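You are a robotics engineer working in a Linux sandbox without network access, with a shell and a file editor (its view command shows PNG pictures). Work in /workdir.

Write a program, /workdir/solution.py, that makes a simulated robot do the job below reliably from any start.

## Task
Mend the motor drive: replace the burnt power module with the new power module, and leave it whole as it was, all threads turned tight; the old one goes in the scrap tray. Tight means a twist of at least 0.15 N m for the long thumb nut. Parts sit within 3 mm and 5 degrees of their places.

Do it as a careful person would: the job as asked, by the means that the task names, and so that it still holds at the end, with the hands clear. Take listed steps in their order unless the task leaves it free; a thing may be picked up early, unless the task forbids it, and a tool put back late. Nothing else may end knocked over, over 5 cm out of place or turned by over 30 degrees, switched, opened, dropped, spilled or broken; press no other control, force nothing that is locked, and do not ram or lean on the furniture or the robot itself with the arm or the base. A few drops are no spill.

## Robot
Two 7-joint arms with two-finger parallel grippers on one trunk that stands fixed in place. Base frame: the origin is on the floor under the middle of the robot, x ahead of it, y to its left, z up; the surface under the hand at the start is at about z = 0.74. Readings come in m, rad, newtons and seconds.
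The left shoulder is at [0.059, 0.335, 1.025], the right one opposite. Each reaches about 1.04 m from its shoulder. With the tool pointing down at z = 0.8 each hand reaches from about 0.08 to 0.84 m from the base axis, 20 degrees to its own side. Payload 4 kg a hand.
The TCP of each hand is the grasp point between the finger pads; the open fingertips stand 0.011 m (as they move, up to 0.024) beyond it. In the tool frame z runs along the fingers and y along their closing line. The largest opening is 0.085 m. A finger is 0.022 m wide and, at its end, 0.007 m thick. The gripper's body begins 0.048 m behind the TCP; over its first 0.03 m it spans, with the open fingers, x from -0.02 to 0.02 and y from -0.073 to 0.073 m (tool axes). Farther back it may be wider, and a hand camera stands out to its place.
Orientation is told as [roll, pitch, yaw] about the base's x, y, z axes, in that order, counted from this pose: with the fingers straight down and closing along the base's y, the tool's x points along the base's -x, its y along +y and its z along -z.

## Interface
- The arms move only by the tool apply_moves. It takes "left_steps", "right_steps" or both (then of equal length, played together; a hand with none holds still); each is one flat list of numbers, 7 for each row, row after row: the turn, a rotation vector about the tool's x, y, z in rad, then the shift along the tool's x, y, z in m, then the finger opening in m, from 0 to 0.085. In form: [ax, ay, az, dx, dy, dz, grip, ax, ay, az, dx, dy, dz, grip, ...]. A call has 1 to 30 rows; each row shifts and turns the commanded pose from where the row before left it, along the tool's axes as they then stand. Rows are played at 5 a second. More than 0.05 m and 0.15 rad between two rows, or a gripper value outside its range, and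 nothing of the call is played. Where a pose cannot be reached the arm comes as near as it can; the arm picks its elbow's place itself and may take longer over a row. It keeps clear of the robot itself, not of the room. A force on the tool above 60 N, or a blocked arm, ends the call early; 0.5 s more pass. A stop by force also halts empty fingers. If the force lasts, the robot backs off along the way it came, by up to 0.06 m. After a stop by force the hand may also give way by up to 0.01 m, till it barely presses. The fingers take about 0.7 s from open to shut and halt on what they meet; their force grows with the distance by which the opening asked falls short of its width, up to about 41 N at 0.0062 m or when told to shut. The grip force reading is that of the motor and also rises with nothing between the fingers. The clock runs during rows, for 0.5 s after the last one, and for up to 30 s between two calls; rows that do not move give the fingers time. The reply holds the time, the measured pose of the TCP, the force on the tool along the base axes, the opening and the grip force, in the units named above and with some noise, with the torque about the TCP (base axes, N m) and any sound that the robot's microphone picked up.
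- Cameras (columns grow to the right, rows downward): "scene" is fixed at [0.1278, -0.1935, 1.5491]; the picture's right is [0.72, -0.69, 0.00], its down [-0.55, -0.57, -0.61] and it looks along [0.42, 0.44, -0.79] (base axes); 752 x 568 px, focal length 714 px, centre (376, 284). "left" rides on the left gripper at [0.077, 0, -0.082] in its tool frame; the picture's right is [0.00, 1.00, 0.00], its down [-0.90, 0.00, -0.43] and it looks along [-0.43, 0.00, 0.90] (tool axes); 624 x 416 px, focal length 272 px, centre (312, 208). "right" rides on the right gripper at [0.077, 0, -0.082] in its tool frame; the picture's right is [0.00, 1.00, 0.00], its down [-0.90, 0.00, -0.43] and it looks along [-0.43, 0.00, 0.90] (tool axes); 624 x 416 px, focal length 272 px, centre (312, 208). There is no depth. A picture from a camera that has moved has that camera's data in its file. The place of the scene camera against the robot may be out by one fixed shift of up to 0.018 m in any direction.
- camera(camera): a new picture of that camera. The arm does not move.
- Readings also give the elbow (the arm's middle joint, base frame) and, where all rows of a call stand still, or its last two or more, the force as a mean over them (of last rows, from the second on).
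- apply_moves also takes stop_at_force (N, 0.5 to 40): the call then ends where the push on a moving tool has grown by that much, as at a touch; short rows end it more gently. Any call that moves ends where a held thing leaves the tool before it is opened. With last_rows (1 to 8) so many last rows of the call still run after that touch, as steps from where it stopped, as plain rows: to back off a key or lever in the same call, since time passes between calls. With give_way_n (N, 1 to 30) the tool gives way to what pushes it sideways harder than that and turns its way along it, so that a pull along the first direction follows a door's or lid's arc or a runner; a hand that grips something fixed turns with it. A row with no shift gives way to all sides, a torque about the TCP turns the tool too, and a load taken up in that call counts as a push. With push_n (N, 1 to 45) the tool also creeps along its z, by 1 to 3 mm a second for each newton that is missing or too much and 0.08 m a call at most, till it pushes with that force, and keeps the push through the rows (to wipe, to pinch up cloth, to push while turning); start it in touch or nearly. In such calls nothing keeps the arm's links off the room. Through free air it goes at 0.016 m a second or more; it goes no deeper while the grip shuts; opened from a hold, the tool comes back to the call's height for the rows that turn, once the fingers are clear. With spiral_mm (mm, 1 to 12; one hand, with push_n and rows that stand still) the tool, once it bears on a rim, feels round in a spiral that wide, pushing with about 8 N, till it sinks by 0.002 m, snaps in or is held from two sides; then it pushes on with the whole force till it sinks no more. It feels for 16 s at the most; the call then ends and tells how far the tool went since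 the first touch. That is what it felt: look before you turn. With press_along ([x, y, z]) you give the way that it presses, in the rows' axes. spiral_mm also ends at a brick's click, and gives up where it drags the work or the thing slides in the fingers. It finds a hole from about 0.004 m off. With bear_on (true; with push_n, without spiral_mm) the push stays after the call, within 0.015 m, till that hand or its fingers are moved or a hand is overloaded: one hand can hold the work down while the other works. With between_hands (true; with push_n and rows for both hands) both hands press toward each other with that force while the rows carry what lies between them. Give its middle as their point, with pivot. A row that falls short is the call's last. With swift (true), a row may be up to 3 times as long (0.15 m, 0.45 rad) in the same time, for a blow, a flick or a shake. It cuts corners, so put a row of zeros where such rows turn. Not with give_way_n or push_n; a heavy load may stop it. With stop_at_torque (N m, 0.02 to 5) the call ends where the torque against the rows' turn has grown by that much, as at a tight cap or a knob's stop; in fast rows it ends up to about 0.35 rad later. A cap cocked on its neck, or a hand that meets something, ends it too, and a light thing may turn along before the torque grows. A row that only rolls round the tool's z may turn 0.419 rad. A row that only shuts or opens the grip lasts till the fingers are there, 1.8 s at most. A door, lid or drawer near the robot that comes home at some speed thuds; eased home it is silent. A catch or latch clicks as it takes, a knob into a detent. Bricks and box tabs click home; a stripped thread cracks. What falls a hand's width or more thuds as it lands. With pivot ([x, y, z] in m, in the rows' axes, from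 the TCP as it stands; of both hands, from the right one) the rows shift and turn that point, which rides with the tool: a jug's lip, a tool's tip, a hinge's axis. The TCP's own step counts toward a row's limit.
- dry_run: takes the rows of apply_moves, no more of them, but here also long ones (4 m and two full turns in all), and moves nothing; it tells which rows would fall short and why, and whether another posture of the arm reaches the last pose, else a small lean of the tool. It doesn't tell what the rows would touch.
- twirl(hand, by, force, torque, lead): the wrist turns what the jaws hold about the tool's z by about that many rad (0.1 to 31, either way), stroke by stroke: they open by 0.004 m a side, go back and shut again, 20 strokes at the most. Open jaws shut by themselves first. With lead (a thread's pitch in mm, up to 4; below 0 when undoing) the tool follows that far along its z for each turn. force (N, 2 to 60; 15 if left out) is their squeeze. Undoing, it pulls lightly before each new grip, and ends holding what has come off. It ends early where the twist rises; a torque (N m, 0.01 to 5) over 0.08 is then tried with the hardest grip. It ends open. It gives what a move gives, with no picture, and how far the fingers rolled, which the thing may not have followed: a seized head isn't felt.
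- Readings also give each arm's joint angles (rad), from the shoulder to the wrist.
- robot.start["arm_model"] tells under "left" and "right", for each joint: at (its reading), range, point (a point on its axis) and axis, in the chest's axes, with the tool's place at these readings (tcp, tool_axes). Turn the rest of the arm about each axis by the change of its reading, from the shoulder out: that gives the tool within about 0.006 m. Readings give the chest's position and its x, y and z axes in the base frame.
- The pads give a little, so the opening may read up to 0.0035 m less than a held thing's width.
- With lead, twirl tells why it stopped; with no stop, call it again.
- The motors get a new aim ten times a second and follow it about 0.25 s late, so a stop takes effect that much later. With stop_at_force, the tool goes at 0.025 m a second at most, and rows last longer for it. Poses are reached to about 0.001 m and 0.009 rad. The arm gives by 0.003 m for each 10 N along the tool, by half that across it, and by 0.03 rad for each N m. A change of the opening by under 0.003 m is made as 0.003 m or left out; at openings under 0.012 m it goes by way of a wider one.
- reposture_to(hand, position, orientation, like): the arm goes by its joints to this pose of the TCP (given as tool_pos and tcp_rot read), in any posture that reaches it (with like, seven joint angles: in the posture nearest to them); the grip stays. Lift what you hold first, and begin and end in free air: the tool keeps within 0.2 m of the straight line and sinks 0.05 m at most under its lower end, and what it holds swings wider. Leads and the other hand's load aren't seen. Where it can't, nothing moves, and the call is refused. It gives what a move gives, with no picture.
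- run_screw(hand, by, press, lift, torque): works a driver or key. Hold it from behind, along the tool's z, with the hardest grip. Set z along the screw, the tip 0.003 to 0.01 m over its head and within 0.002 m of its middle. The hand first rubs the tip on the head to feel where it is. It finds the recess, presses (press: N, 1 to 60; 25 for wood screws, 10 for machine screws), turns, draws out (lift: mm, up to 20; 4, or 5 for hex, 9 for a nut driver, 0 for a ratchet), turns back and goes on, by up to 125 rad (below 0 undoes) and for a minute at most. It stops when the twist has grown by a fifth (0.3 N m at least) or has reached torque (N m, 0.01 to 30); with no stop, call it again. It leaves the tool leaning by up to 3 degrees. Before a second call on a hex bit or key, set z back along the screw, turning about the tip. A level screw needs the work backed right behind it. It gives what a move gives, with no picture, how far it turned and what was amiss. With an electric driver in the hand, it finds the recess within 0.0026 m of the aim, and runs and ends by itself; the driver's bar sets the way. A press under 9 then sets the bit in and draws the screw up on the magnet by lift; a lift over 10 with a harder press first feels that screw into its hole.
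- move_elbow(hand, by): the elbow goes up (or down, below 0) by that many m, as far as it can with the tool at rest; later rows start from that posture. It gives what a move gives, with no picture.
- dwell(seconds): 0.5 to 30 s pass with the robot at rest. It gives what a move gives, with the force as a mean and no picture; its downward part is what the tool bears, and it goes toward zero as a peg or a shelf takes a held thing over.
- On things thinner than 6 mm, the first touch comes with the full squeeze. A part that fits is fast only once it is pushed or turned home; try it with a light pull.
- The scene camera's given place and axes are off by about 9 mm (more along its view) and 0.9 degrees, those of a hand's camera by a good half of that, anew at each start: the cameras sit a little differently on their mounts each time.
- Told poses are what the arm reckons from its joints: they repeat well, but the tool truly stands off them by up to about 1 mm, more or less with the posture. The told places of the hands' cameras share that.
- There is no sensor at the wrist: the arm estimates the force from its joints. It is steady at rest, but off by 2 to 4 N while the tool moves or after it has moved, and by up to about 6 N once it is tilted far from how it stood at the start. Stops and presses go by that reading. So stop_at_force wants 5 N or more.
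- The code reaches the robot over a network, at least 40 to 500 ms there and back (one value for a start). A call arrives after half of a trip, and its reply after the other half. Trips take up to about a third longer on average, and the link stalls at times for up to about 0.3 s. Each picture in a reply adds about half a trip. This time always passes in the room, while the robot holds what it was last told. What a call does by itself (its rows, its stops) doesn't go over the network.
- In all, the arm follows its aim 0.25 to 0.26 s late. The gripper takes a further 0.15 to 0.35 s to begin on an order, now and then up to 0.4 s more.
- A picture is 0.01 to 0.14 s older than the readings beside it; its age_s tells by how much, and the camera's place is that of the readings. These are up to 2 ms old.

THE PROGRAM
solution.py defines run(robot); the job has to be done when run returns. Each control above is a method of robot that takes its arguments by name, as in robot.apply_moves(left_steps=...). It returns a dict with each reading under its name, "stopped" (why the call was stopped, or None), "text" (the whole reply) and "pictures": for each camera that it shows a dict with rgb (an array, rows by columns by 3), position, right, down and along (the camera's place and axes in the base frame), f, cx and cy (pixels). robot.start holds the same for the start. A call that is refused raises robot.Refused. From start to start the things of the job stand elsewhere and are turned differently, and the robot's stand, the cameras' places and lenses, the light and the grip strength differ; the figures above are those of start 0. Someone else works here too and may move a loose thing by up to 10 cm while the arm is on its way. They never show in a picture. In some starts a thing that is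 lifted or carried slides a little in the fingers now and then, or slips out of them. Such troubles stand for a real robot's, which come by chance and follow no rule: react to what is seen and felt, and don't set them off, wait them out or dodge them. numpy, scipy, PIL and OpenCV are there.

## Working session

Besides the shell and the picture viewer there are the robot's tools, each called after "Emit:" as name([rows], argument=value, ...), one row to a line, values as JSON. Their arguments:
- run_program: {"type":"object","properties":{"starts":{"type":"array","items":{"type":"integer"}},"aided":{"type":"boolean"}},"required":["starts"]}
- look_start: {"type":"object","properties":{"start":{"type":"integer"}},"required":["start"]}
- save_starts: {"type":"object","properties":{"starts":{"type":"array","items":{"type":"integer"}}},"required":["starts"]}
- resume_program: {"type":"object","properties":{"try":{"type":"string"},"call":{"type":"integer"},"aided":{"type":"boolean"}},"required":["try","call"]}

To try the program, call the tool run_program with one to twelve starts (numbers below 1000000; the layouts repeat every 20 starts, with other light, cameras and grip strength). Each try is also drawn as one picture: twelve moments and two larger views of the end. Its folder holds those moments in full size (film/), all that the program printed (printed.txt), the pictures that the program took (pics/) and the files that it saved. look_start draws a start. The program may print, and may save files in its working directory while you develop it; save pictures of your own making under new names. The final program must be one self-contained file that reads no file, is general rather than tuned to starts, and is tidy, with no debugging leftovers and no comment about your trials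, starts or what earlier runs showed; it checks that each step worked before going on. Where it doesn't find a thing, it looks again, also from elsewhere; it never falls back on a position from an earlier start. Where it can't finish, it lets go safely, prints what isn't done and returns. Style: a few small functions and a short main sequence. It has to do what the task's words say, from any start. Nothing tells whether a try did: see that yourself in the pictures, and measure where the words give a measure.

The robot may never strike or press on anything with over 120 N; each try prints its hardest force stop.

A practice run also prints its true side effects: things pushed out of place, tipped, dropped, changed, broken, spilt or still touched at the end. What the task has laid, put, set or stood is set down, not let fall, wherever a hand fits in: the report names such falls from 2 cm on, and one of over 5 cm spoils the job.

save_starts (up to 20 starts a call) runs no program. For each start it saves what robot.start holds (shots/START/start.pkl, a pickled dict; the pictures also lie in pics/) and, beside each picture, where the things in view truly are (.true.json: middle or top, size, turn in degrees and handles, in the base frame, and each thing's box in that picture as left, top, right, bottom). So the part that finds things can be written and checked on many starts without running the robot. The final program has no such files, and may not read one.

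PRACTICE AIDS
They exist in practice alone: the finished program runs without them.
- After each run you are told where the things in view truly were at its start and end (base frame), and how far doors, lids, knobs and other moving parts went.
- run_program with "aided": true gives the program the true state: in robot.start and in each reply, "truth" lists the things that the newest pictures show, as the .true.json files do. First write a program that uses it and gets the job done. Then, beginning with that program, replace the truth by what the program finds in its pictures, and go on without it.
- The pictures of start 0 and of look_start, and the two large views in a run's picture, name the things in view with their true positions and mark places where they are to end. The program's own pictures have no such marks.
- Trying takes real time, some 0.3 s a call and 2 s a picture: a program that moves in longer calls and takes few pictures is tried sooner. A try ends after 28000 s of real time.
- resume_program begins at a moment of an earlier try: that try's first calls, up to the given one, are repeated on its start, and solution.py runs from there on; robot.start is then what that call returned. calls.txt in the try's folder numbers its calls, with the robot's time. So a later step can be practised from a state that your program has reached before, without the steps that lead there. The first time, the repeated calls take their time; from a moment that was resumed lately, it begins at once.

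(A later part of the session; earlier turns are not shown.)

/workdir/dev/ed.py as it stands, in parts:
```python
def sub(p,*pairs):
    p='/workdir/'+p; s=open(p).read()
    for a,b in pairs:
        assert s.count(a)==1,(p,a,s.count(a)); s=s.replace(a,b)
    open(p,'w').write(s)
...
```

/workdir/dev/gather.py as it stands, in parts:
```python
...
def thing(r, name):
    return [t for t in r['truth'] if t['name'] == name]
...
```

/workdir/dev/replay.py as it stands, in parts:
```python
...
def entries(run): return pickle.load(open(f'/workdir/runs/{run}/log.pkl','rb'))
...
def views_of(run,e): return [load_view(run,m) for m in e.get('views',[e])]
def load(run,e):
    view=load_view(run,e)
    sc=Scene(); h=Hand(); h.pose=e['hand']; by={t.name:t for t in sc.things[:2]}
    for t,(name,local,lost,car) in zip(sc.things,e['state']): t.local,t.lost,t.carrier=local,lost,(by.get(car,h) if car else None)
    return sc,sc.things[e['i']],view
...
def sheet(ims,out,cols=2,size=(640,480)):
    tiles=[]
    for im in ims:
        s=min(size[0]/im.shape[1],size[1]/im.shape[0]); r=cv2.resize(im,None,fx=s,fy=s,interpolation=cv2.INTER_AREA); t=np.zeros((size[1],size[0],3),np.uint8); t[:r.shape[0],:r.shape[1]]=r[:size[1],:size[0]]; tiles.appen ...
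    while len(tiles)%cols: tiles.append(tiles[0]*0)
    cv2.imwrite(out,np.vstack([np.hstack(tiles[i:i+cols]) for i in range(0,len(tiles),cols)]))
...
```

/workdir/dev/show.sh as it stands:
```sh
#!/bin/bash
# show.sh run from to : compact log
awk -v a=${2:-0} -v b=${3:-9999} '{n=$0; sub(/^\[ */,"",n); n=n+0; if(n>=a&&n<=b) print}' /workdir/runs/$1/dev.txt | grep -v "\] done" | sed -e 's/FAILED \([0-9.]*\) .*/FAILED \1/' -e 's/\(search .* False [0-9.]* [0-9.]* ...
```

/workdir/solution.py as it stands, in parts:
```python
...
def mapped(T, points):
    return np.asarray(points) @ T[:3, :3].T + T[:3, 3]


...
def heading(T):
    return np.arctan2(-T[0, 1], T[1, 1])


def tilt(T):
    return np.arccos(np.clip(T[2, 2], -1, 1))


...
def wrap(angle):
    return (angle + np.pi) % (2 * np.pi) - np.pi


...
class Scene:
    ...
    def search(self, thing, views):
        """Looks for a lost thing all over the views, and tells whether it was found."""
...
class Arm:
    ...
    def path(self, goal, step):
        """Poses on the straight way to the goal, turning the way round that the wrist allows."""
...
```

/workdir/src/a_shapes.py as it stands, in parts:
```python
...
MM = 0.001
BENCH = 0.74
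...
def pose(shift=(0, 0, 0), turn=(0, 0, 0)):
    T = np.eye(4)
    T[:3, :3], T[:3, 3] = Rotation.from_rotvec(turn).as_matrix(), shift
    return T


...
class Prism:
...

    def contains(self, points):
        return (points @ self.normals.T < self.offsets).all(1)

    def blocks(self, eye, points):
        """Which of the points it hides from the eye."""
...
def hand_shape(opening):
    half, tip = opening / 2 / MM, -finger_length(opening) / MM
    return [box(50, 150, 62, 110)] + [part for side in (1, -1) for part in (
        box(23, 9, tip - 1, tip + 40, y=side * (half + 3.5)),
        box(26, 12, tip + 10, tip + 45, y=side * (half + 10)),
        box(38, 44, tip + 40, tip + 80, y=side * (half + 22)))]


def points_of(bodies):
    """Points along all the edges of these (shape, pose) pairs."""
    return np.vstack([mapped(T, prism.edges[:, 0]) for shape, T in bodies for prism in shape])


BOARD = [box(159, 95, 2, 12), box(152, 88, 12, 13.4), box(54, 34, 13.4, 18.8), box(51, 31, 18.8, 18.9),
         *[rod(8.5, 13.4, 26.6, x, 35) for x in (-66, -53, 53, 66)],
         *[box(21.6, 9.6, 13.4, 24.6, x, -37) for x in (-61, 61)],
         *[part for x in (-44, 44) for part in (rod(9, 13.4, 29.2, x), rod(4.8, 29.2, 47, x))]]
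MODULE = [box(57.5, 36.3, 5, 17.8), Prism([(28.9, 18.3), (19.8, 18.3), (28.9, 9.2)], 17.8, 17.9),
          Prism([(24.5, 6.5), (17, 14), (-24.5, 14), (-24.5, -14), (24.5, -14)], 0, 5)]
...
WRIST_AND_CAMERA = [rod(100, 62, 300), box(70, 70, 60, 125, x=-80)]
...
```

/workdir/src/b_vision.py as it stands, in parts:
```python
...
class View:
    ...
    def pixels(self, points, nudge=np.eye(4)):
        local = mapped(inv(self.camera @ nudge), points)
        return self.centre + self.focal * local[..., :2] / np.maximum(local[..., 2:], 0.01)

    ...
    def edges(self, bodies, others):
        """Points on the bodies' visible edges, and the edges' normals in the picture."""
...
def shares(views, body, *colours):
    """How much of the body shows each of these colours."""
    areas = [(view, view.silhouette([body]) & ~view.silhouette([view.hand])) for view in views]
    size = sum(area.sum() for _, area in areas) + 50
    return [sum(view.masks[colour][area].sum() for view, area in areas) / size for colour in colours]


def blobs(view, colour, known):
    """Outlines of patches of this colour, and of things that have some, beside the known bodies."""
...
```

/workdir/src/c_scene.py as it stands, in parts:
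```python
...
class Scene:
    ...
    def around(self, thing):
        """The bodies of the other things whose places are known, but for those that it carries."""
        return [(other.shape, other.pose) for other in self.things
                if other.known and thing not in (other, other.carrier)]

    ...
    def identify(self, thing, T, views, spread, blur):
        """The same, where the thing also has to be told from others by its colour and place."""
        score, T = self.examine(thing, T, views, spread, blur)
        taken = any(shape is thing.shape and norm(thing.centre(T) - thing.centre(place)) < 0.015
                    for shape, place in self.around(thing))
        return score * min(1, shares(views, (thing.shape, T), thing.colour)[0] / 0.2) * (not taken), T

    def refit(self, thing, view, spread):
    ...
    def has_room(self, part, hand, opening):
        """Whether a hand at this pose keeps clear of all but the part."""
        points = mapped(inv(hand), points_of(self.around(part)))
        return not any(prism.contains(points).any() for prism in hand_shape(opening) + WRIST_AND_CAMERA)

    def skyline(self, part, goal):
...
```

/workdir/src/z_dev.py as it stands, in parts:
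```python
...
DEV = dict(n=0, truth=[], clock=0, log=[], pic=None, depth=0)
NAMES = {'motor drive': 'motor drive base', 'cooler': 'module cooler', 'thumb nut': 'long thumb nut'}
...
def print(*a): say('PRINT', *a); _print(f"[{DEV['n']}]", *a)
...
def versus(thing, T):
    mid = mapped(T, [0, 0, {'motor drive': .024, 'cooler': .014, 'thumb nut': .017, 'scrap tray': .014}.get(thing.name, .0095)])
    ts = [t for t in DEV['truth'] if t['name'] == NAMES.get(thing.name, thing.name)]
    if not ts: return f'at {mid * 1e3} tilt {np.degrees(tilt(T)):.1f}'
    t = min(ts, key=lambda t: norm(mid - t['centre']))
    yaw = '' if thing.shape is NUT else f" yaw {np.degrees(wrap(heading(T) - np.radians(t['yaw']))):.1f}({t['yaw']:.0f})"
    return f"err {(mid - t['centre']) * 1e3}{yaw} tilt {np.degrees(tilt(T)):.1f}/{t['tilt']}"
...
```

```bash
cd /workdir; dev/show.sh 016_start51 56 61 250; dev/show.sh 016_start51 160 166 250;  dev/show.sh 016_start51 222 229 250; echo; dev/show.sh 016_start44 249 256 250; grep "\] done" runs/016_start44/dev.txt | grep "^\[249" | cut -c1-400
```

```text
[ 57 337.4] twirl right -16.0, 20.0, 0.6} [0.4049, 0.0583, 0.8347] [-0.007, 0.0, 1.126] F [0.7, -0.2, -0.8] w 0.025 q [ 0.3 0.9 -1. 1.5 0.8 1.1 2.8] it has come off its thread and is still held fingers rolled: -12.566 / strokes: 5
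[ 59 338.6] f thumb nut 0.57 err [-0.8 -0.6 -0.4] tilt 0.4/0 held [ -0.4 0.3 -44.4] lean 0.0
[ 60 341.4] am right [0.4804, 0.0206, 0.8579] [-0.002, 0.001, -0.225] F [-0.5, -0.3, 1.4] w 0.0 q [ 0.3 0.9 -0.7 1.4 0.6 1.1 1.8] stopped in row 10 (right hand): the held thing left the tool; the commanded pose is now the measured one 
[ 60 341.4] PRINT Trying again: the thumb nut slipped out of the fingers.
[ 60 341.4] STEP recover []
[160 728.4] f drv 0.60 err [-0.4 0.5 -0. ] yaw -0.3(-95) tilt 0.0/0
[162 730.8] f drv 0.56 err [-0.6 0.5 -0. ] yaw -0.2(-95) tilt 0.0/0
[165 735.2] am left [0.4011, 0.0149, 0.8258] [-0.004, 0.002, 1.484] F [-0.1, -0.5, -1.5] w 0.0 q [ 0.4 0.7 -0.6 1.7 0.5 0.8 0.5] stopped in row 4 (left hand): the held thing left the tool; the commanded pose is now the measured one 
[165 735.2] PRINT Trying again: the burnt pm slipped out of the fingers.
[165 735.2] STEP recover []
[223 820.4] f cooler 0.62 err [-0.2 -0.5 0. ] yaw -0.1(-59) tilt 0.0/0
[227 825.1] f cooler 0.61 err [ 0.6 -0.8 -0.2] yaw -0.4(-59) tilt 0.1/0 held [ 0.1 0.3 -26.1] lean -0.0
[228 826.7] am right [0.3691, -0.0934, 0.826] [-0.007, 0.0, -1.274] F [0.4, -0.4, 1.8] w 0.0331 q [ 0.3 0.6 -0.6 2. 0.5 0.7 0.8] stopped in row 4 (right hand): the held thing left the tool; the commanded pose is now the measured one 
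[228 826.7] PRINT Trying again: the cooler slipped out of the fingers.
[228 826.7] STEP recover []

[249 818.6] seat thumb nut 0.00 (0.00) err [ 32. -17.1 26.3] tilt 0.0/0
[249 818.6] seat thumb nut 0.00 (0.00) err [-27.8 -81.7 26.3] tilt 0.0/0
[249 818.6] search thumb nut True 0.61 13.2s err [-0.1 0.4 -0.7] tilt 0.2/0
[249 818.6] STEP set_aside ['thumb nut']
[252 840.2] f thumb nut 0.54 err [-0.1 0.3 -0.7] tilt 0.2/0
[254 841.5] f thumb nut 0.56 err [-0.2 0.2 -0.7] tilt 0.2/0
[255 843.3] am right [0.4405, 0.0089, 0.8237] [0.002, -0.004, -2.624] F [-0.5, -1.1, 1.0] w 0.041 q [ 0.6 0.7 -0.2 1.6 0.2 0.9 -0.4] stopped in row 5 (right hand): force as much as was asked; the commanded pose now lies on the row's line, as f 
[255 843.3] PRINT Trying again: the thumb nut was met too early.
[255 843.3] STEP recover []
[249  818.6] done motor dr [0.442, -0.041, 0.764] y-133 t0 | new powe [0.441, -0.041, 0.764] y-133 t0 | module c [0.442, -0.041, 0.788] y-133 t0 | long thu [0.44, 0.008, 0.772] y35 t0 | long thu [0.506, 0.026, 0.757] y-103 t0 | burnt po [0.441, 0.195, 0.753] y-172 t0 | scrap tr [0.442, 0.196, 0.754] y-82 t0
```

```bash
cd /workdir; dev/show.sh 016_start47 345 363 250; grep "\] done" runs/016_start47/dev.txt | tail -2 | cut -c1-400; cd dev; export OMP_NUM_THREADS=1; python - <<'E'
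from replay import *
for run,ns in (('016_start47',(355,361)),('016_start44',(472,480))):
    for e in entries(run):
        if e['kind']=='search' and e['n'] in ns: print(run,e['n'],e['i'],[ (t['name'],t['centre'],t['tilt']) for t in e['truth'] if 'nut' in t['name']], e['hand'][:3,3])
E
```

```text
[345 1084.5] DROP thumb nut share 0.99 rel [42.9 -3.1 72.3]
[347 1087.2] PRINT Trying again: the thumb nut slipped out of the fingers.
[347 1087.2] STEP recover []
[355 1100.6] seat thumb nut 0.00 (0.00) err [ 65.6 -56.3 1.3] tilt 0.0/0
[355 1100.6] search thumb nut True 0.56 10.2s err [0.3 1.6 0.6] tilt 90.0/90
[361 1124.7] seat thumb nut 0.00 (0.00) err [ 65.6 -56.3 1.3] tilt 0.0/0
[361 1124.7] search thumb nut True 0.54 9.7s err [391.5 6.1 -1.6] tilt 73.0/90
[361 1124.7] STEP set_aside ['thumb nut']
[361 1124.7] PRINT Stopped: there is no way to move the thumb nut.
[363 1141.6] reposture_to right [0.4197, -0.4802, 1.0001] [0.0, -0.002, 2.759] F [-0.9, -1.7, -0.5] w 0.016 q [-0.5 0.2 -0.1 1.7 0. 1.2 -0. ] 
[363 1141.6] PRINT Not done: put back the cooler and tighten its nuts.
[363 1141.6] END cpu 124.458416992
[332 1064.2] done motor dr [0.515, 0.027, 0.764] y-41 t0 | new powe [0.514, 0.027, 0.764] y-41 t0 | module c [0.514, 0.027, 0.788] y-41 t0 | long thu [0.482, 0.056, 0.797] y96 t0 | long thu [0.36, -0.011, 0.757] y134 t0 | burnt po [0.536, 0.252, 0.753] y4 t0 | scrap tr [0.536, 0.252, 0.754] y-86 t0
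[361 1124.7] done motor dr [0.515, 0.027, 0.764] y-41 t0 | new powe [0.514, 0.027, 0.764] y-41 t0 | module c [0.514, 0.027, 0.788] y-41 t0 | long thu [0.482, 0.056, 0.797] y96 t0 | long thu [0.52, -0.083, 0.752] y41 t90 | burnt po [0.536, 0.252, 0.753] y4 t0 | scrap tr [0.536, 0.252, 0.754] y-86 t0
016_start47 355 6 [('long thumb nut', [0.482, 0.056, 0.797], 0), ('long thumb nut', [0.52, -0.083, 0.752], 90)] [ 0.5 -0.   0.9]
016_start47 361 6 [('long thumb nut', [0.482, 0.056, 0.797], 0), ('long thumb nut', [0.52, -0.083, 0.752], 90)] [ 0.5 -0.1  0.9]
016_start44 472 5 [('long thumb nut', [0.464, -0.003, 0.797], 0), ('long thumb nut', [0.506, 0.026, 0.757], 0)] [ 0.5 -0.   0.9]
016_start44 480 5 [('long thumb nut', [0.464, -0.003, 0.797], 0), ('long thumb nut', [0.506, 0.026, 0.757], 0)] [ 0.7 -0.2  0.9]
```

```bash
cd /workdir/dev; export OMP_NUM_THREADS=1; RAW=1 python replay.py 016_start47:361:6 016_start44:472:5; cp ../tmp/r.png ../tmp/r0.png; python replay.py 016_start47:361:6 016_start44:472:5; python - <<'E'
import cv2,numpy as np
a=cv2.imread('/workdir/tmp/r0.png');b=cv2.imread('/workdir/tmp/r.png');cv2.imwrite('/workdir/tmp/r.png',np.vstack([a,b]))
E
```

```text
016_start47:361:6 thumb nut 0.52 err [391.5   6.1  -1.6] tilt 73.0/90
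016_start44:472:5 thumb nut 0.53 err [ 350.6 -164.6   -6.6] tilt 73.0/0
016_start47:361:6 thumb nut 0.52 err [391.5   6.1  -1.6] tilt 73.0/90Traceback (most recent call last):
  File "/workdir/dev/replay.py", line 47, in <module>
    ims+=[draw(v,[(t.shape,T)],sc.around(t),gain=float(os.environ.get('GAIN',1))) if T is not None and not os.environ.get('RAW') else np.uint8(v.rgb)[...,::-1] for v in vs]
          ~~~~^^^^^^^^^^^^^^^^^^^^^^^^^^^^^^^^^^^^^^^^^^^^^^^^^^^^^^^^^^^^^^^^^^^
  File "/workdir/dev/replay.py", line 29, in draw
    P,N=view.edges(bodies,others); px=view.pixels(P); off,w=view.matches(px,N,0.7)
                                                            ~~~~~~~~~~~~^^^^^^^^^^
  File "/workdir/solution.py", line 269, in matches
    gx, gy = (cv2.remap(slope, grid, None, cv2.INTER_CUBIC) for slope in self.slopes)
    ^^^^^^
  File "/workdir/solution.py", line 269, in <genexpr>
    gx, gy = (cv2.remap(slope, grid, None, cv2.INTER_CUBIC) for slope in self.slopes)
              ~~~~~~~~~^^^^^^^^^^^^^^^^^^^^^^^^^^^^^^^^^^^^
cv2.error: OpenCV(4.12.0) /io/opencv/modules/imgproc/src/imgwarp.cpp:1703: error: (-215:Assertion failed) !_map1.empty() in function 'remap'
```

View /workdir/tmp/r.png

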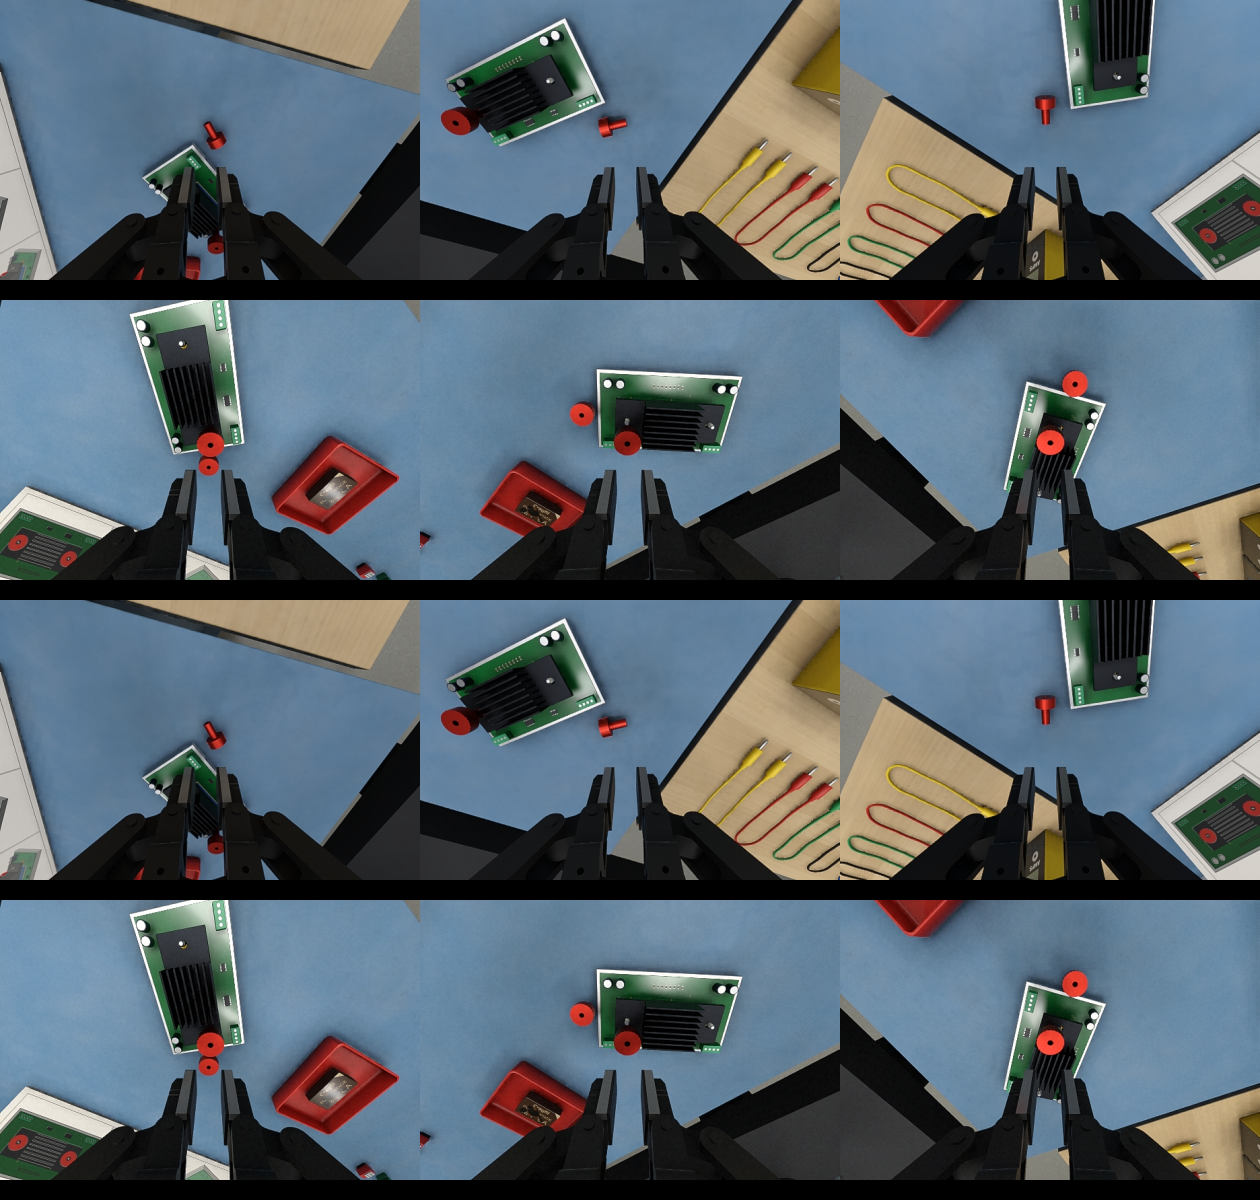

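```bash
cd /workdir; for s in 40 43 58 56 59 41 50 54; do echo "=== $s"; grep -E "PRINT|DROP|search" runs/016_start$s/dev.txt | grep -v "^\[  [0-2] " | grep -v "search scrap\|search new power module True 0.[56]" | sed -e 's/\(search .* False [0-9.]* [0-9.]*s\) .*/\1/' -e 's/  */ /g' -e 's/Trying again: //' | cut -c1-110; done
```

```text
=== 40
[ 86 571.6] DROP thumb nut share 0.06 rel [49.4 -8.5 71.6]
[ 88 574.5] PRINT the thumb nut slipped out of the fingers.
[ 96 587.7] search thumb nut True 0.59 10.9s err [ 0.1 0.3 -1. ] tilt 0.5/0
[129 648.0] DROP cooler share 0.14 rel [-2. 22.5 59. ]
[131 651.1] PRINT the cooler slipped out of the fingers.
[139 665.1] search cooler True 0.54 15.7s err [ -9.5 -3.5 -21.1] yaw -173.1(-42) tilt 151.8/29
[139 665.1] PRINT Stopped: there is no way to move the cooler.
[141 689.1] PRINT Not done: scrap the burnt module.
[141 689.1] PRINT Not done: put in the new module.
[141 689.1] PRINT Not done: put back the cooler and tighten its nuts.
=== 43
[ 59 325.2] DROP thumb nut share 0.22 rel [-0.1 1.2 85.1]
[ 61 327.7] PRINT the thumb nut slipped out of the fingers.
[ 68 338.9] search thumb nut True 0.59 5.6s err [395.4 -50.6 -45.6] tilt 73.0/0
[ 76 361.1] search thumb nut False 0.38 3.8s
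[ 82 377.9] search thumb nut True 0.65 5.6s err [-1.2 0.5 -2.5] tilt 1.0/0
[ 88 396.2] search thumb nut True 0.61 6.5s err [ 0.6 -0. -0.9] tilt 0.3/0
[127 651.0] DROP thumb nut share 0.00 rel [44. -0.2 71.3]
[129 653.5] PRINT the thumb nut slipped out of the fingers.
[138 671.4] search thumb nut True 0.59 10.5s err [ 1.2 0.3 -0.2] tilt 0.1/0
[150 699.0] DROP thumb nut share 0.14 rel [17.2 -4.1 70.9]
[152 701.3] PRINT the thumb nut slipped out of the fingers.
[160 713.5] search thumb nut True 0.62 5.6s err [-1.2 0.6 0.6] tilt 90.0/90
[168 736.8] search thumb nut True 0.57 11.0s err [ 0.3 0.4 -1.6] tilt 89.9/90
[180 762.1] DROP thumb nut share 0.06 rel [-80.7 128.2 33.6]
[182 765.0] PRINT the thumb nut slipped out of the fingers.
[191 779.5] search thumb nut True 0.55 11.1s err [0.7 0.4 0.4] tilt 73.0/74
[221 830.9] search thumb nut True 0.68 10.8s err [0.4 0.3 0. ] tilt 0.0/0
[233 858.5] DROP cooler share 0.32 rel [-80.6 32.7 59.3]
[235 861.0] PRINT the cooler slipped out of the fingers.
[243 874.1] search cooler True 0.54 18.8s err [ 0.7 -16.6 -15.2] yaw 0.3(0) tilt 136.0/45
[243 874.1] PRINT Stopped: there is no way to move the cooler.
[245 901.1] PRINT Not done: scrap the burnt module.
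[245 901.1] PRINT Not done: put in the new module.
[245 901.1] PRINT Not done: put back the cooler and tighten its nuts.
=== 58
[109 657.3] DROP cooler share 0.11 rel [ 12.3 -30.1 59.5]
[111 661.0] PRINT the cooler slipped out of the fingers.
[119 678.1] search cooler False 0.36 17.6s
[125 712.2] search cooler False 0.32 13.9s
[131 741.6] search cooler True 0.52 18.1s err [ 5. -13.9 -22.6] yaw 0.5(-160) tilt 143.8/39
[137 776.1] search cooler True 0.52 17.7s err [ 4.5 -13.8 -18.1] yaw -179.9(-160) tilt 140.8/39
[137 776.1] PRINT Stopped: there is no way to move the cooler.
[139 803.4] PRINT Not done: scrap the burnt module.
[139 803.4] PRINT Not done: put in the new module.
[139 803.4] PRINT Not done: put back the cooler and tighten its nuts.
=== 56
[ 59 338.2] DROP thumb nut share 0.69 rel [-21.7 -84.7 70.9]
[ 61 340.8] PRINT the thumb nut slipped out of the fingers.
[ 69 355.8] search thumb nut True 0.50 5.8s err [0.7 0. 0.4] tilt 73.0/74
[ 99 408.0] search thumb nut True 0.65 8.2s err [ 0.2 0.6 -0. ] tilt 0.0/0
[211 760.9] DROP cooler share 0.83 rel [-59.2 20.5 59.3]
[215 765.6] PRINT the cooler slipped out of the fingers.
[223 777.3] search cooler False 0.27 17.5s
[229 808.6] search cooler False 0.34 16.2s
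[235 838.0] search cooler True 0.50 20.5s err [ -1.1 -15.5 -19.9] yaw 170.8(-31) tilt 147.0/45
[241 872.5] search cooler False 0.34 19.1s
[247 905.3] search cooler False 0.32 15.3s
[253 934.1] search cooler True 0.47 14.8s err [ -2.4 -16. -18. ] yaw -14.6(-31) tilt 135.2/45
[259 963.0] search cooler False 0.33 17.4s
[265 994.5] search cooler False 0.38 11.1s
[272 1023.7] search cooler True 0.61 6.8s err [-189.5 -174.4 -22.9] yaw 121.2(-31) tilt 125.9/45
[279 1046.2] search cooler False 0.34 6.2s
[279 1046.2] PRINT Stopped: the cooler is nowhere to be seen.
[281 1059.8] PRINT Not done: put back the cooler and tighten its nuts.
=== 59
[ 63 324.1] PRINT the thumb nut slipped out of the fingers.
[ 71 339.5] search thumb nut True 0.68 5.7s err [-0.6 0.9 0. ] tilt 0.0/0
[ 89 561.6] PRINT the thumb nut slipped out of the fingers.
[ 97 576.8] search thumb nut True 0.68 8.7s err [-0.5 0.1 0. ] tilt 0.0/0
[199 719.5] DROP thumb nut share 0.56 rel [29.8 54.1 71.7]
[201 722.8] PRINT the thumb nut slipped out of the fingers.
[209 736.5] search thumb nut True 0.64 11.6s err [0.1 0.6 0. ] tilt 0.0/0
[221 762.3] DROP thumb nut share 0.96 rel [42.8 1.6 74.5]
[223 764.9] PRINT the thumb nut slipped out of the fingers.
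[231 778.4] search thumb nut True 0.58 10.9s err [ 0.4 0.9 -0.4] tilt 0.5/0
[264 828.5] DROP thumb nut share 0.48 rel [25. 64.6 72.5]
[266 831.0] PRINT the thumb nut slipped out of the fingers.
[274 844.9] search thumb nut True 0.63 12.3s err [ 0.3 -0. 0. ] tilt 0.0/0
[286 871.8] DROP thumb nut share 0.97 rel [43.3 1.6 73. ]
[288 874.4] PRINT the thumb nut slipped out of the fingers.
[296 887.4] search thumb nut True 0.57 11.3s err [-0.7 0.7 -1.4] tilt 89.9/90
[302 912.5] search thumb nut True 0.50 9.6s err [0.3 0.1 0.6] tilt 90.0/90
[328 962.9] search thumb nut True 0.51 8.8s err [-0.3 0.6 -2. ] tilt 89.5/90
[358 1013.3] search thumb nut True 0.67 7.5s err [-0.2 0.2 0. ] tilt 0.0/0
[412 1216.1] DROP thumb nut share 0.97 rel [-46.8 0. 71.9]
[414 1218.7] PRINT the thumb nut slipped out of the fingers.
[422 1231.5] search thumb nut True 0.53 6.1s err [ 1.6 -0.4 -1.4] tilt 90.3/90
[428 1250.6] search thumb nut True 0.52 9.9s err [-0.1 0.4 0.6] tilt 90.0/90
[454 1295.8] search thumb nut True 0.52 8.6s err [-0.4 0.7 -2.1] tilt 89.9/90
[484 1346.6] search thumb nut True 0.67 9.5s err [-0.5 -0.1 0. ] tilt 0.0/0
=== 41
[130 646.8] DROP burnt power module share 0.33 rel [ 38. -91.4 59.4]
[132 649.7] PRINT the burnt power module slipped out of the fingers.
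[140 664.3] search burnt power module True 0.61 12.6s err [-0.2 0.5 0.5] yaw -0.2(-129) tilt 0.0/0
[152 692.8] DROP burnt power module share 0.14 rel [ 48.9 -116.4 45.6]
[154 695.6] PRINT the burnt power module slipped out of the fingers.
[162 710.5] search burnt power module True 0.62 15.0s err [0.1 0.3 0.5] yaw 0.2(-120) tilt 0.0/0
[174 741.1] DROP burnt power module share 0.07 rel [ 72. -136.7 46.3]
[176 744.0] PRINT the burnt power module slipped out of the fingers.
[184 758.7] search burnt power module True 0.63 12.1s err [-0.1 0.2 0.5] yaw -0.1(-121) tilt 0.0/0
[196 786.2] DROP burnt power module share 0.13 rel [ 77.1 -155. 46.2]
[198 789.0] PRINT the burnt power module slipped out of the fingers.
[206 803.7] search burnt power module True 0.62 13.5s err [-0.2 0.8 0.5] yaw 0.4(-120) tilt 0.0/0
[239 860.2] DROP new power module share 0.83 rel [30.2 -0.8 60.1]
[241 863.2] PRINT the new power module slipped out of the fingers.
[356 1178.7] PRINT the thumb nut is not where it was.
[362 1190.4] search thumb nut True 0.50 11.2s err [ 0.3 0.6 -1.6] tilt 88.5/90
[394 1254.5] search thumb nut True 0.64 9.1s err [-0.5 -0.3 0. ] tilt 0.0/0
=== 50
[ 58 329.8] DROP thumb nut share 0.01 rel [-42. -0.6 84.1]
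[ 60 332.6] PRINT the thumb nut slipped out of the fingers.
[ 68 351.2] search thumb nut True 0.61 5.6s err [ 0.2 -0.1 -0.5] tilt 25.1/25
[ 96 399.2] search thumb nut True 0.69 5.6s err [ 0.5 0.4 -0. ] tilt 0.0/0
[156 683.1] DROP burnt power module share 0.31 rel [-8.1 47. 59.5]
[158 686.1] PRINT the burnt power module slipped out of the fingers.
[166 698.7] search burnt power module True 0.59 13.3s err [ 1. 0.3 -0.3] yaw 0.6(-87) tilt 71.4/71
[196 757.7] search burnt power module True 0.66 10.3s err [-0.4 0.6 0.5] yaw -0.0(-179) tilt 0.0/0
[271 869.7] DROP thumb nut share 0.66 rel [24.8 7.6 71.9]
=== 54
[ 59 343.4] DROP thumb nut share 0.18 rel [-24.2 -21.2 72.2]
[ 61 346.2] PRINT the thumb nut slipped out of the fingers.
[ 70 364.7] search thumb nut True 0.63 5.5s err [-0.1 -0.7 -0.1] tilt 180.0/180
[100 419.6] search thumb nut True 0.50 6.9s err [-0.3 -0.4 -1.6] tilt 89.6/90
[130 472.7] search thumb nut True 0.65 7.2s err [0.4 0.1 0. ] tilt 0.0/0
[150 709.9] PRINT the thumb nut slipped out of the fingers.
[158 726.2] search thumb nut True 0.67 8.8s err [-0.3 0.1 0. ] tilt 0.0/0
```

```bash
cd /workdir/dev; export OMP_NUM_THREADS=1; cat > raw.py <<'E'
"""raw.py run:call:index ... : crops of the raw views round the true place of the thing"""
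from replay import *
ims=[]
for spec in sys.argv[1:]:
    run,n,i=spec.split(':'); e=[e for e in entries(run) if e['n']==int(n) and e['i']==int(i)][0]; sc,t,v=load(run,e)
    tr=[x for x in e['truth'] if x['name']==NAMES.get(t.name,t.name)]; c=np.array(min(tr,key=lambda x:norm(x['centre']-t.pose[:3,3]))['centre'])
    print(spec,tr[0])
    for v in views_of(run,e):
        p=np.int32(v.pixels(c[None])[0]); im=np.pad(np.uint8(np.clip(255*(v.rgb/255)**0.6,0,255)),((300,300),(300,300),(0,0)))
        ims.append(im[p[1]+300-100:p[1]+300+100,p[0]+300-140:p[0]+300+140,::-1])
sheet(ims,'/workdir/tmp/r.png',cols=3,size=(420,300))
E
python raw.py 016_start40:139:4 016_start43:243:4 016_start58:119:4 016_start56:223:4
```

```text
016_start40:139:4 {'name': 'module cooler', 'centre': [0.523, 0.076, 0.776], 'size': [0.112, 0.044, 0.028], 'yaw': -42.0, 'tilt': 29, 'foot_top_z': [0.74, 0.812]}
016_start43:243:4 {'name': 'module cooler', 'centre': [0.457, 0.166, 0.765], 'size': [0.112, 0.044, 0.028], 'yaw': 0.0, 'tilt': 45, 'foot_top_z': [0.74, 0.791]}
016_start58:119:4 {'name': 'module cooler', 'centre': [0.556, 0.041, 0.765], 'size': [0.112, 0.044, 0.028], 'yaw': -160.0, 'tilt': 39, 'foot_top_z': [0.74, 0.79]}
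016_start56:223:4 {'name': 'module cooler', 'centre': [0.424, -0.027, 0.78], 'size': [0.112, 0.044, 0.028], 'yaw': -31.0, 'tilt': 45, 'foot_top_z': [0.74, 0.82]}
```

View /workdir/tmp/r.png

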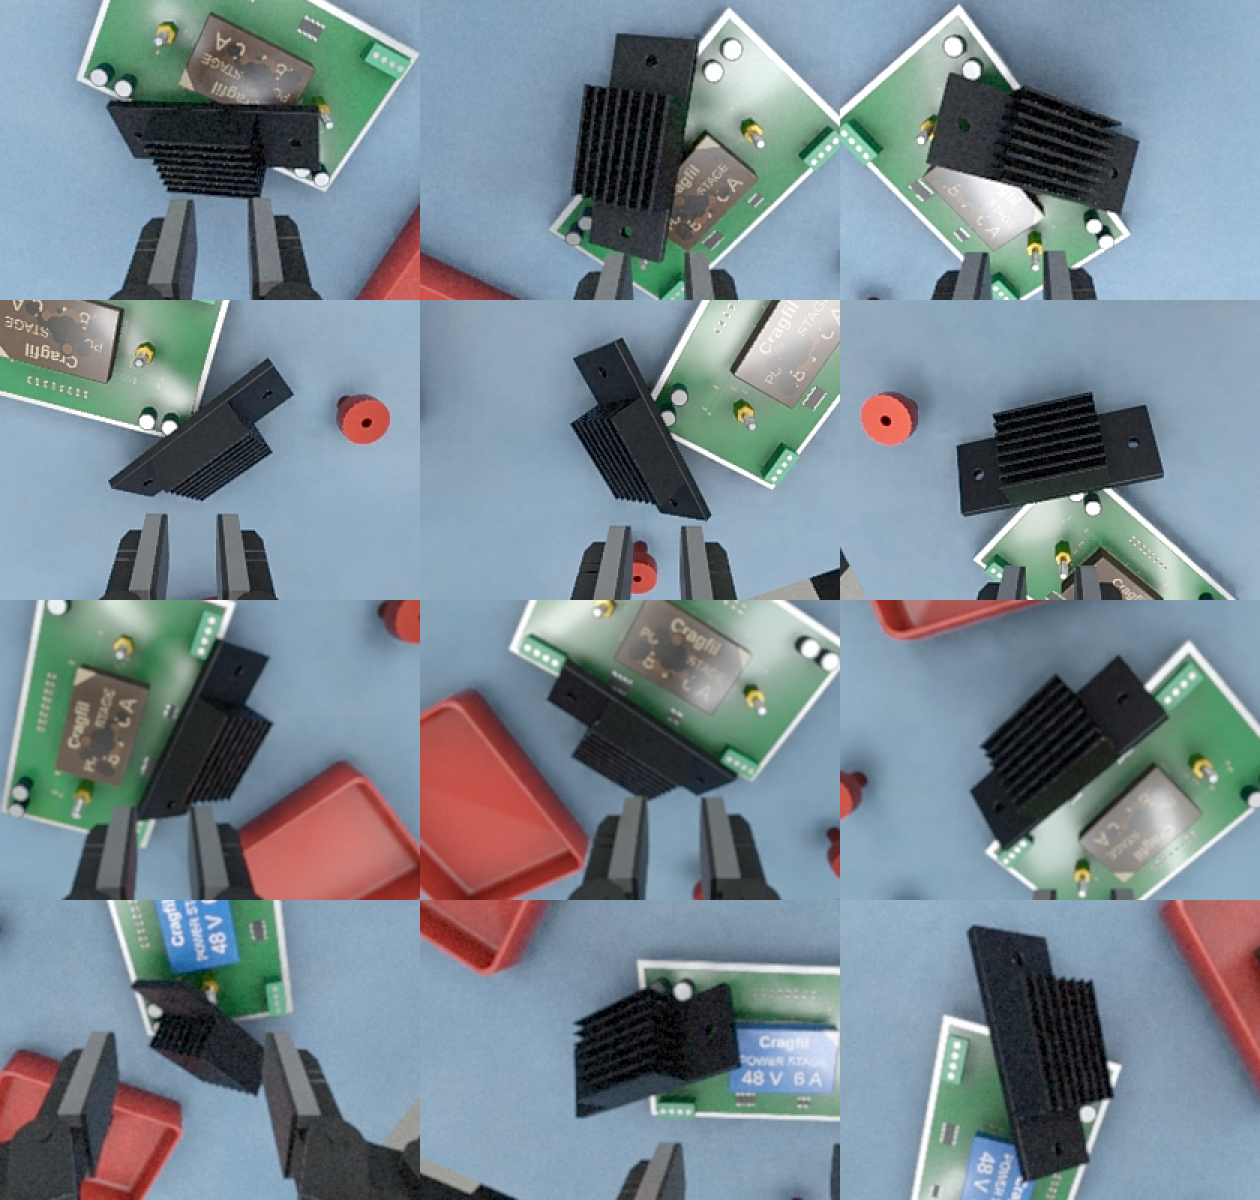

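```bash
cd /workdir; cat dev/ed.py; cat build.sh
cat > dev/bench.py <<'E'
"""bench.py [filter...] : reruns the logged multi-view searches with the present solution.py"""
from replay import *
import time, multiprocessing as mp
def cases():
    for run in sorted(os.listdir('/workdir/runs')):
        if run < '016' or not os.path.exists(f'/workdir/runs/{run}/log.pkl'): continue
        last=None
        for e in entries(run):
            if e['kind']!='search' or len(e.get('views',[]))<2: continue
            name=e['state'][e['i']][0]; tr=[x for x in e['truth'] if x['name']==NAMES.get(name,name)]
            if name=='thumb nut':
                sc,t,_=load(run,e); o=sc.things[11-e['i']]
                if o.known and tr:
                    near=min(tr,key=lambda x:norm(x['centre']-mapped(o.pose,(0,0,.017))))
                    if norm(near['centre']-mapped(o.pose,(0,0,.017)))<0.012: tr=[x for x in tr if x is not near]
            if not tr: continue
            tr=min(tr,key=lambda x:norm(x['centre']-e['hand'][:3,3]))
            yield run,e['n'],e['i'],name,tr,round(norm((tr['centre']-e['hand'][:3,3])[:2]),2),round(e['hand'][2,3],2)
def one(c):
    run,n,i,name,tr,d,h=c; e=[e for e in entries(run) if e['n']==n and e['i']==i and e['kind']=='search'][0]
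    sc,t,_=load(run,e); vs=views_of(run,e); S.DEV['truth']=[tr]; S.DEV['ident']=0; t0=time.process_time()
    r=sc.search(t,vs); dt=time.process_time()-t0; ok='MISS'
    if r:
        mid=mapped(t.pose,[0,0,{'motor drive':.024,'cooler':.014,'thumb nut':.017,'scrap tray':.014}.get(name,.0095)]); err=norm(mid-tr['centre'])
        dy=np.degrees(wrap(2*(heading(t.pose)-np.radians(tr['yaw'])))/2) if name!='thumb nut' and tr['tilt']<20 else 0
        ok='ok' if err<(0.0035 if h<0.95 else 0.008) and abs(np.degrees(tilt(t.pose))-tr['tilt'])<8 and abs(dy)<5 else 'WRONG'
    return f"{ok:5s} {run[:3]}_{run[9:]}:{n}:{i} {name[:6]} d{d} h{h} t{tr['tilt']} z{tr['centre'][2]} s{S.DEV['ident']:.2f} {dt:.0f}s {versus(t,t.pose) if r else ''} {getattr(t.carrier,'name','')[:5]}"
if __name__=='__main__':
    f='/workdir/tmp/cases.pkl'
    if os.environ.get('NEW') or not os.path.exists(f): pickle.dump(list(cases()),open(f,'wb'))
    cs=[c for c in pickle.load(open(f,'rb')) if eval(sys.argv[1] if len(sys.argv)>1 else 'True',dict(zip('run n i name tr d h'.split(),c),t=c[4]['tilt'],z=c[4]['centre'][2]))]
    with mp.Pool(2) as p:
        for l in p.imap(one,cs): print(l,flush=True)
E
./build.sh src/z_dev.py; cd dev; export OMP_NUM_THREADS=1; python bench.py False; python - <<'E'
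import pickle,collections
cs=pickle.load(open('/workdir/tmp/cases.pkl','rb')); print(len(cs)); print(collections.Counter((c[3][:6],c[4]['tilt'] if c[4]['tilt'] in (0,90,180) else 'x') for c in cs))
E
```

```text
def sub(p,*pairs):
    p='/workdir/'+p; s=open(p).read()
    for a,b in pairs:
        assert s.count(a)==1,(p,a,s.count(a)); s=s.replace(a,b)
    open(p,'w').write(s)
def between(p,a,b,new):
    p='/workdir/'+p; s=open(p).read(); i=s.index(a); j=s.index(b,i+1) if b else len(s); open(p,'w').write(s[:i]+new+s[j:])
#!/bin/bash
# build.sh [dev files...] : concatenates the sources into solution.py
cd /workdir; cat src/a_shapes.py src/b_vision.py src/c_scene.py src/d_arm.py src/e_job.py "$@" > solution.py; python -m py_compile solution.py; wc -l solution.py
1200 solution.pyTraceback (most recent call last):
  File "/workdir/dev/bench.py", line 30, in <module>
    if os.environ.get('NEW') or not os.path.exists(f): pickle.dump(list(cases()),open(f,'wb'))
                                                                   ~~~~^^^^^^^^^
  File "/workdir/dev/bench.py", line 12, in cases
    sc,t,_=load(run,e); o=sc.things[11-e['i']]
           ~~~~^^^^^^^
  File "/workdir/dev/replay.py", line 23, in load
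    view=load_view(run,e)
  File "/workdir/dev/replay.py", line 16, in load_view
    for f in picture(run,e['n']):
             ~~~~~~~^^^^^^^^^^^^
  File "/workdir/dev/replay.py", line 11, in picture
    cams=[int(l.split()[0]) for l in open(f'/workdir/runs/{run}/calls.txt') if l.split()[-1]=='camera']
                                     ~~~~^^^^^^^^^^^^^^^^^^^^^^^^^^^^^^^^^^
FileNotFoundError: [Errno 2] No such file or directory: '/workdir/runs/mockA/calls.txt'
Traceback (most recent call last):
  File "<stdin>", line 2, in <module>
FileNotFoundError: [Errno 2] No such file or directory: '/workdir/tmp/cases.pkl'
```

```bash
cd /workdir/dev; sed -i "s/if run < '016' or/if run < '016' or run[0]!='0' or/" bench.py; export OMP_NUM_THREADS=1; python bench.py False; python - <<'E'
import pickle,collections
cs=pickle.load(open('/workdir/tmp/cases.pkl','rb')); print(len(cs)); print(collections.Counter((c[3][:6],c[4]['tilt'] if c[4]['tilt'] in (0,90,180) else 'x') for c in cs))
E
time python bench.py "name=='cooler'"
```

```text
168
Counter({('thumb ', 0): 47, ('motor ', 0): 31, ('thumb ', 90): 18, ('cooler', 'x'): 17, ('new po', 0): 15, ('thumb ', 180): 13, ('scrap ', 0): 12, ('burnt ', 0): 6, ('thumb ', 'x'): 4, ('cooler', 0): 3, ('new po', 'x'): 1, ('burnt ', 'x'): 1})multiprocessing.pool.RemoteTraceback: 
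"""
Traceback (most recent call last):
  File "/workdir/dev/bench.py", line 22, in one
    r=sc.search(t,vs); dt=time.process_time()-t0; ok='MISS'
  File "/workdir/solution.py", line 1152, in <lambda>
    setattr(cls, name, lambda self, *a, **k: f(old, self, *a, **k))
                                             ~^^^^^^^^^^^^^^^^^^^^
  File "/workdir/solution.py", line 1173, in _
    DEV['log'].append(dict(kind='search', n=DEV['pic'], views=[v.meta for v in views], bare=self.bare.copy(), i=self.things.index(thing), state=_state(self), args=(), mount=view.mount.copy(), told=view.told, hand=view.hand[1], width=DEV.get('width'), truth=DEV['truth']))
                                                               ^^^^^^
AttributeError: 'View' object has no attribute 'meta'
"""

The above exception was the direct cause of the following exception:

Traceback (most recent call last):
  File "/workdir/dev/bench.py", line 33, in <module>
    for l in p.imap(one,cs): print(l,flush=True)
             ~~~~~~^^^^^^^^
AttributeError: 'View' object has no attribute 'meta'

real	0m1.699s
user	0m1.803s
sys	0m0.306s
```

```bash
cd /workdir; cp -r src tmp/src_016; python - <<'E'
import sys; sys.path.insert(0,'dev')
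from ed import *
sub('dev/bench.py',("import time,","View.meta=None\nimport time,"))
sub('src/a_shapes.py',
('''    def contains(self, points):
        return (points @ self.normals.T < self.offsets).all(1)

''',''),
('''    return np.vstack([mapped(T, prism.edges[:, 0]) for shape, T in bodies for prism in shape])
''','''    return np.vstack([mapped(T, prism.edges[:, 0]) for shape, T in bodies for prism in shape])


def inside(points, bodies, depth=0.0):
    """Which of the points lie this deep in one of the bodies."""
    return np.any([(mapped(inv(T), points) @ prism.normals.T < prism.offsets - depth).all(1)
                   for shape, T in bodies for prism in shape], 0)
'''))
sub('src/c_scene.py',
('''        return score * min(1, shares(views, (thing.shape, T), thing.colour)[0] / 0.2) * (not taken), T
''','''        points = points_of([(thing.shape, T)])
        sunk = np.mean(inside(points, self.around(thing), 3 * MM) | (points[:, 2] < BENCH - 3 * MM))
        coloured = shares(views, (thing.shape, T), thing.colour)[0]
        return score * min(1, coloured / 0.2) * (not taken) / (1 + 10 * sunk), T
'''),
('''        points = mapped(inv(hand), points_of(self.around(part)))
        return not any(prism.contains(points).any() for prism in hand_shape(opening) + WRIST_AND_CAMERA)
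''','''        gripper, others = [(hand_shape(opening), hand)], self.around(part)
        return not (inside(points_of(others), [*gripper, (WRIST_AND_CAMERA, hand)]).any()
                    or inside(points_of(gripper), others).any())
'''))
E
./build.sh src/z_dev.py; cd dev; export OMP_NUM_THREADS=1; time python bench.py "name=='cooler'"
```

```text
1207 solution.py
MISS  016_40:139:4 cooler d0.02 h0.89 t29 z0.776 s0.25 14s  
WRONG 016_43:243:4 cooler d0.02 h0.89 t45 z0.765 s0.43 15s err [ 0.6 -0.8 -2.8] yaw 0.4(0) tilt 165.9/45 
ok    016_47:178:4 cooler d0.05 h0.89 t0 z0.754 s0.57 13s err [-0.4  0.7  0. ] yaw 0.0(-29) tilt 0.0/0 
ok    016_51:236:4 cooler d0.04 h0.89 t0 z0.754 s0.61 12s err [ 0.3 -0.3  0. ] yaw -0.9(-64) tilt 0.0/0 
ok    016_51:258:4 cooler d0.0 h0.89 t18 z0.771 s0.55 16s err [-0.1 -0.3 -0.7] yaw -0.7(-79) tilt 18.2/18 
ok    016_51:288:4 cooler d0.0 h0.89 t0 z0.754 s0.63 16s err [0.5 0.2 0. ] yaw 0.1(-149) tilt 0.0/0 
MISS  016_56:223:4 cooler d0.07 h0.89 t45 z0.78 s0.30 18s  
MISS  016_56:229:4 cooler d0.12 h1.0 t45 z0.78 s0.42 16s  
MISS  016_56:235:4 cooler d0.16 h1.0 t45 z0.78 s0.34 18s  
MISS  016_56:241:4 cooler d0.01 h0.89 t45 z0.78 s0.34 18s  
MISS  016_56:247:4 cooler d0.12 h1.0 t45 z0.78 s0.31 12s  
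WRONG 016_56:253:4 cooler d0.16 h1.0 t45 z0.78 s0.42 15s err [-1.4 -0.   4.9] yaw 175.5(-31) tilt 24.9/45 
MISS  016_56:259:4 cooler d0.01 h0.89 t45 z0.78 s0.32 13s  
MISS  016_56:265:4 cooler d0.24 h1.0 t45 z0.78 s0.36 12s  
WRONG 016_56:272:4 cooler d0.27 h1.0 t45 z0.78 s0.43 9s err [-186.2 -187.1  -17.2] yaw -59.2(-31) tilt 111.7/45 
MISS  016_56:279:4 cooler d0.25 h0.89 t45 z0.78 s0.34 6s  
MISS  016_58:119:4 cooler d0.03 h0.89 t39 z0.765 s0.35 13s  
MISS  016_58:125:4 cooler d0.17 h1.0 t39 z0.765 s0.29 14s  
MISS  016_58:131:4 cooler d0.1 h1.0 t39 z0.765 s0.41 20s  
MISS  016_58:137:4 cooler d0.01 h0.89 t39 z0.765 s0.36 19s  
real	2m37.341s
user	4m56.391s
sys	0m0.684s
```

```bash
cd /workdir/dev; export OMP_NUM_THREADS=1; cat > masks.py <<'E'
from replay import *
ims=[]
for spec in sys.argv[1:]:
    run,n,i=spec.split(':'); e=[e for e in entries(run) if e['n']==int(n) and e['i']==int(i)][0]; sc,t,v=load(run,e)
    tr=[x for x in e['truth'] if x['name']==NAMES.get(t.name,t.name)]; c=np.array(min(tr,key=lambda x:norm(x['centre']-t.pose[:3,3]))['centre'])
    for v in views_of(run,e):
        p=np.int32(v.pixels(c[None])[0]); im=np.uint8(np.clip(255*(v.rgb/255)**0.6,0,255)).copy(); m=v.masks[t.colour]; im[m]=im[m]//2+np.uint8((120,0,120))
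        alike=[(o.shape,o.pose) for o in sc.things if o.known and o.colour==t.colour]
        for b in blobs(v,t.colour,alike): cv2.polylines(im,[np.int32(b)],True,(255,255,0),1)
        im=np.pad(im,((300,300),(300,300),(0,0)))
        ims.append(im[p[1]+300-100:p[1]+300+100,p[0]+300-140:p[0]+300+140,::-1])
sheet(ims,'/workdir/tmp/r.png',cols=6,size=(210,150))
E
python masks.py 016_start40:139:4 016_start43:243:4 016_start58:119:4 016_start56:223:4 016_start50:166:3 016_start41:249:2 016_start50:68:5 016_start44:472:5
```

```text
(no output)
```

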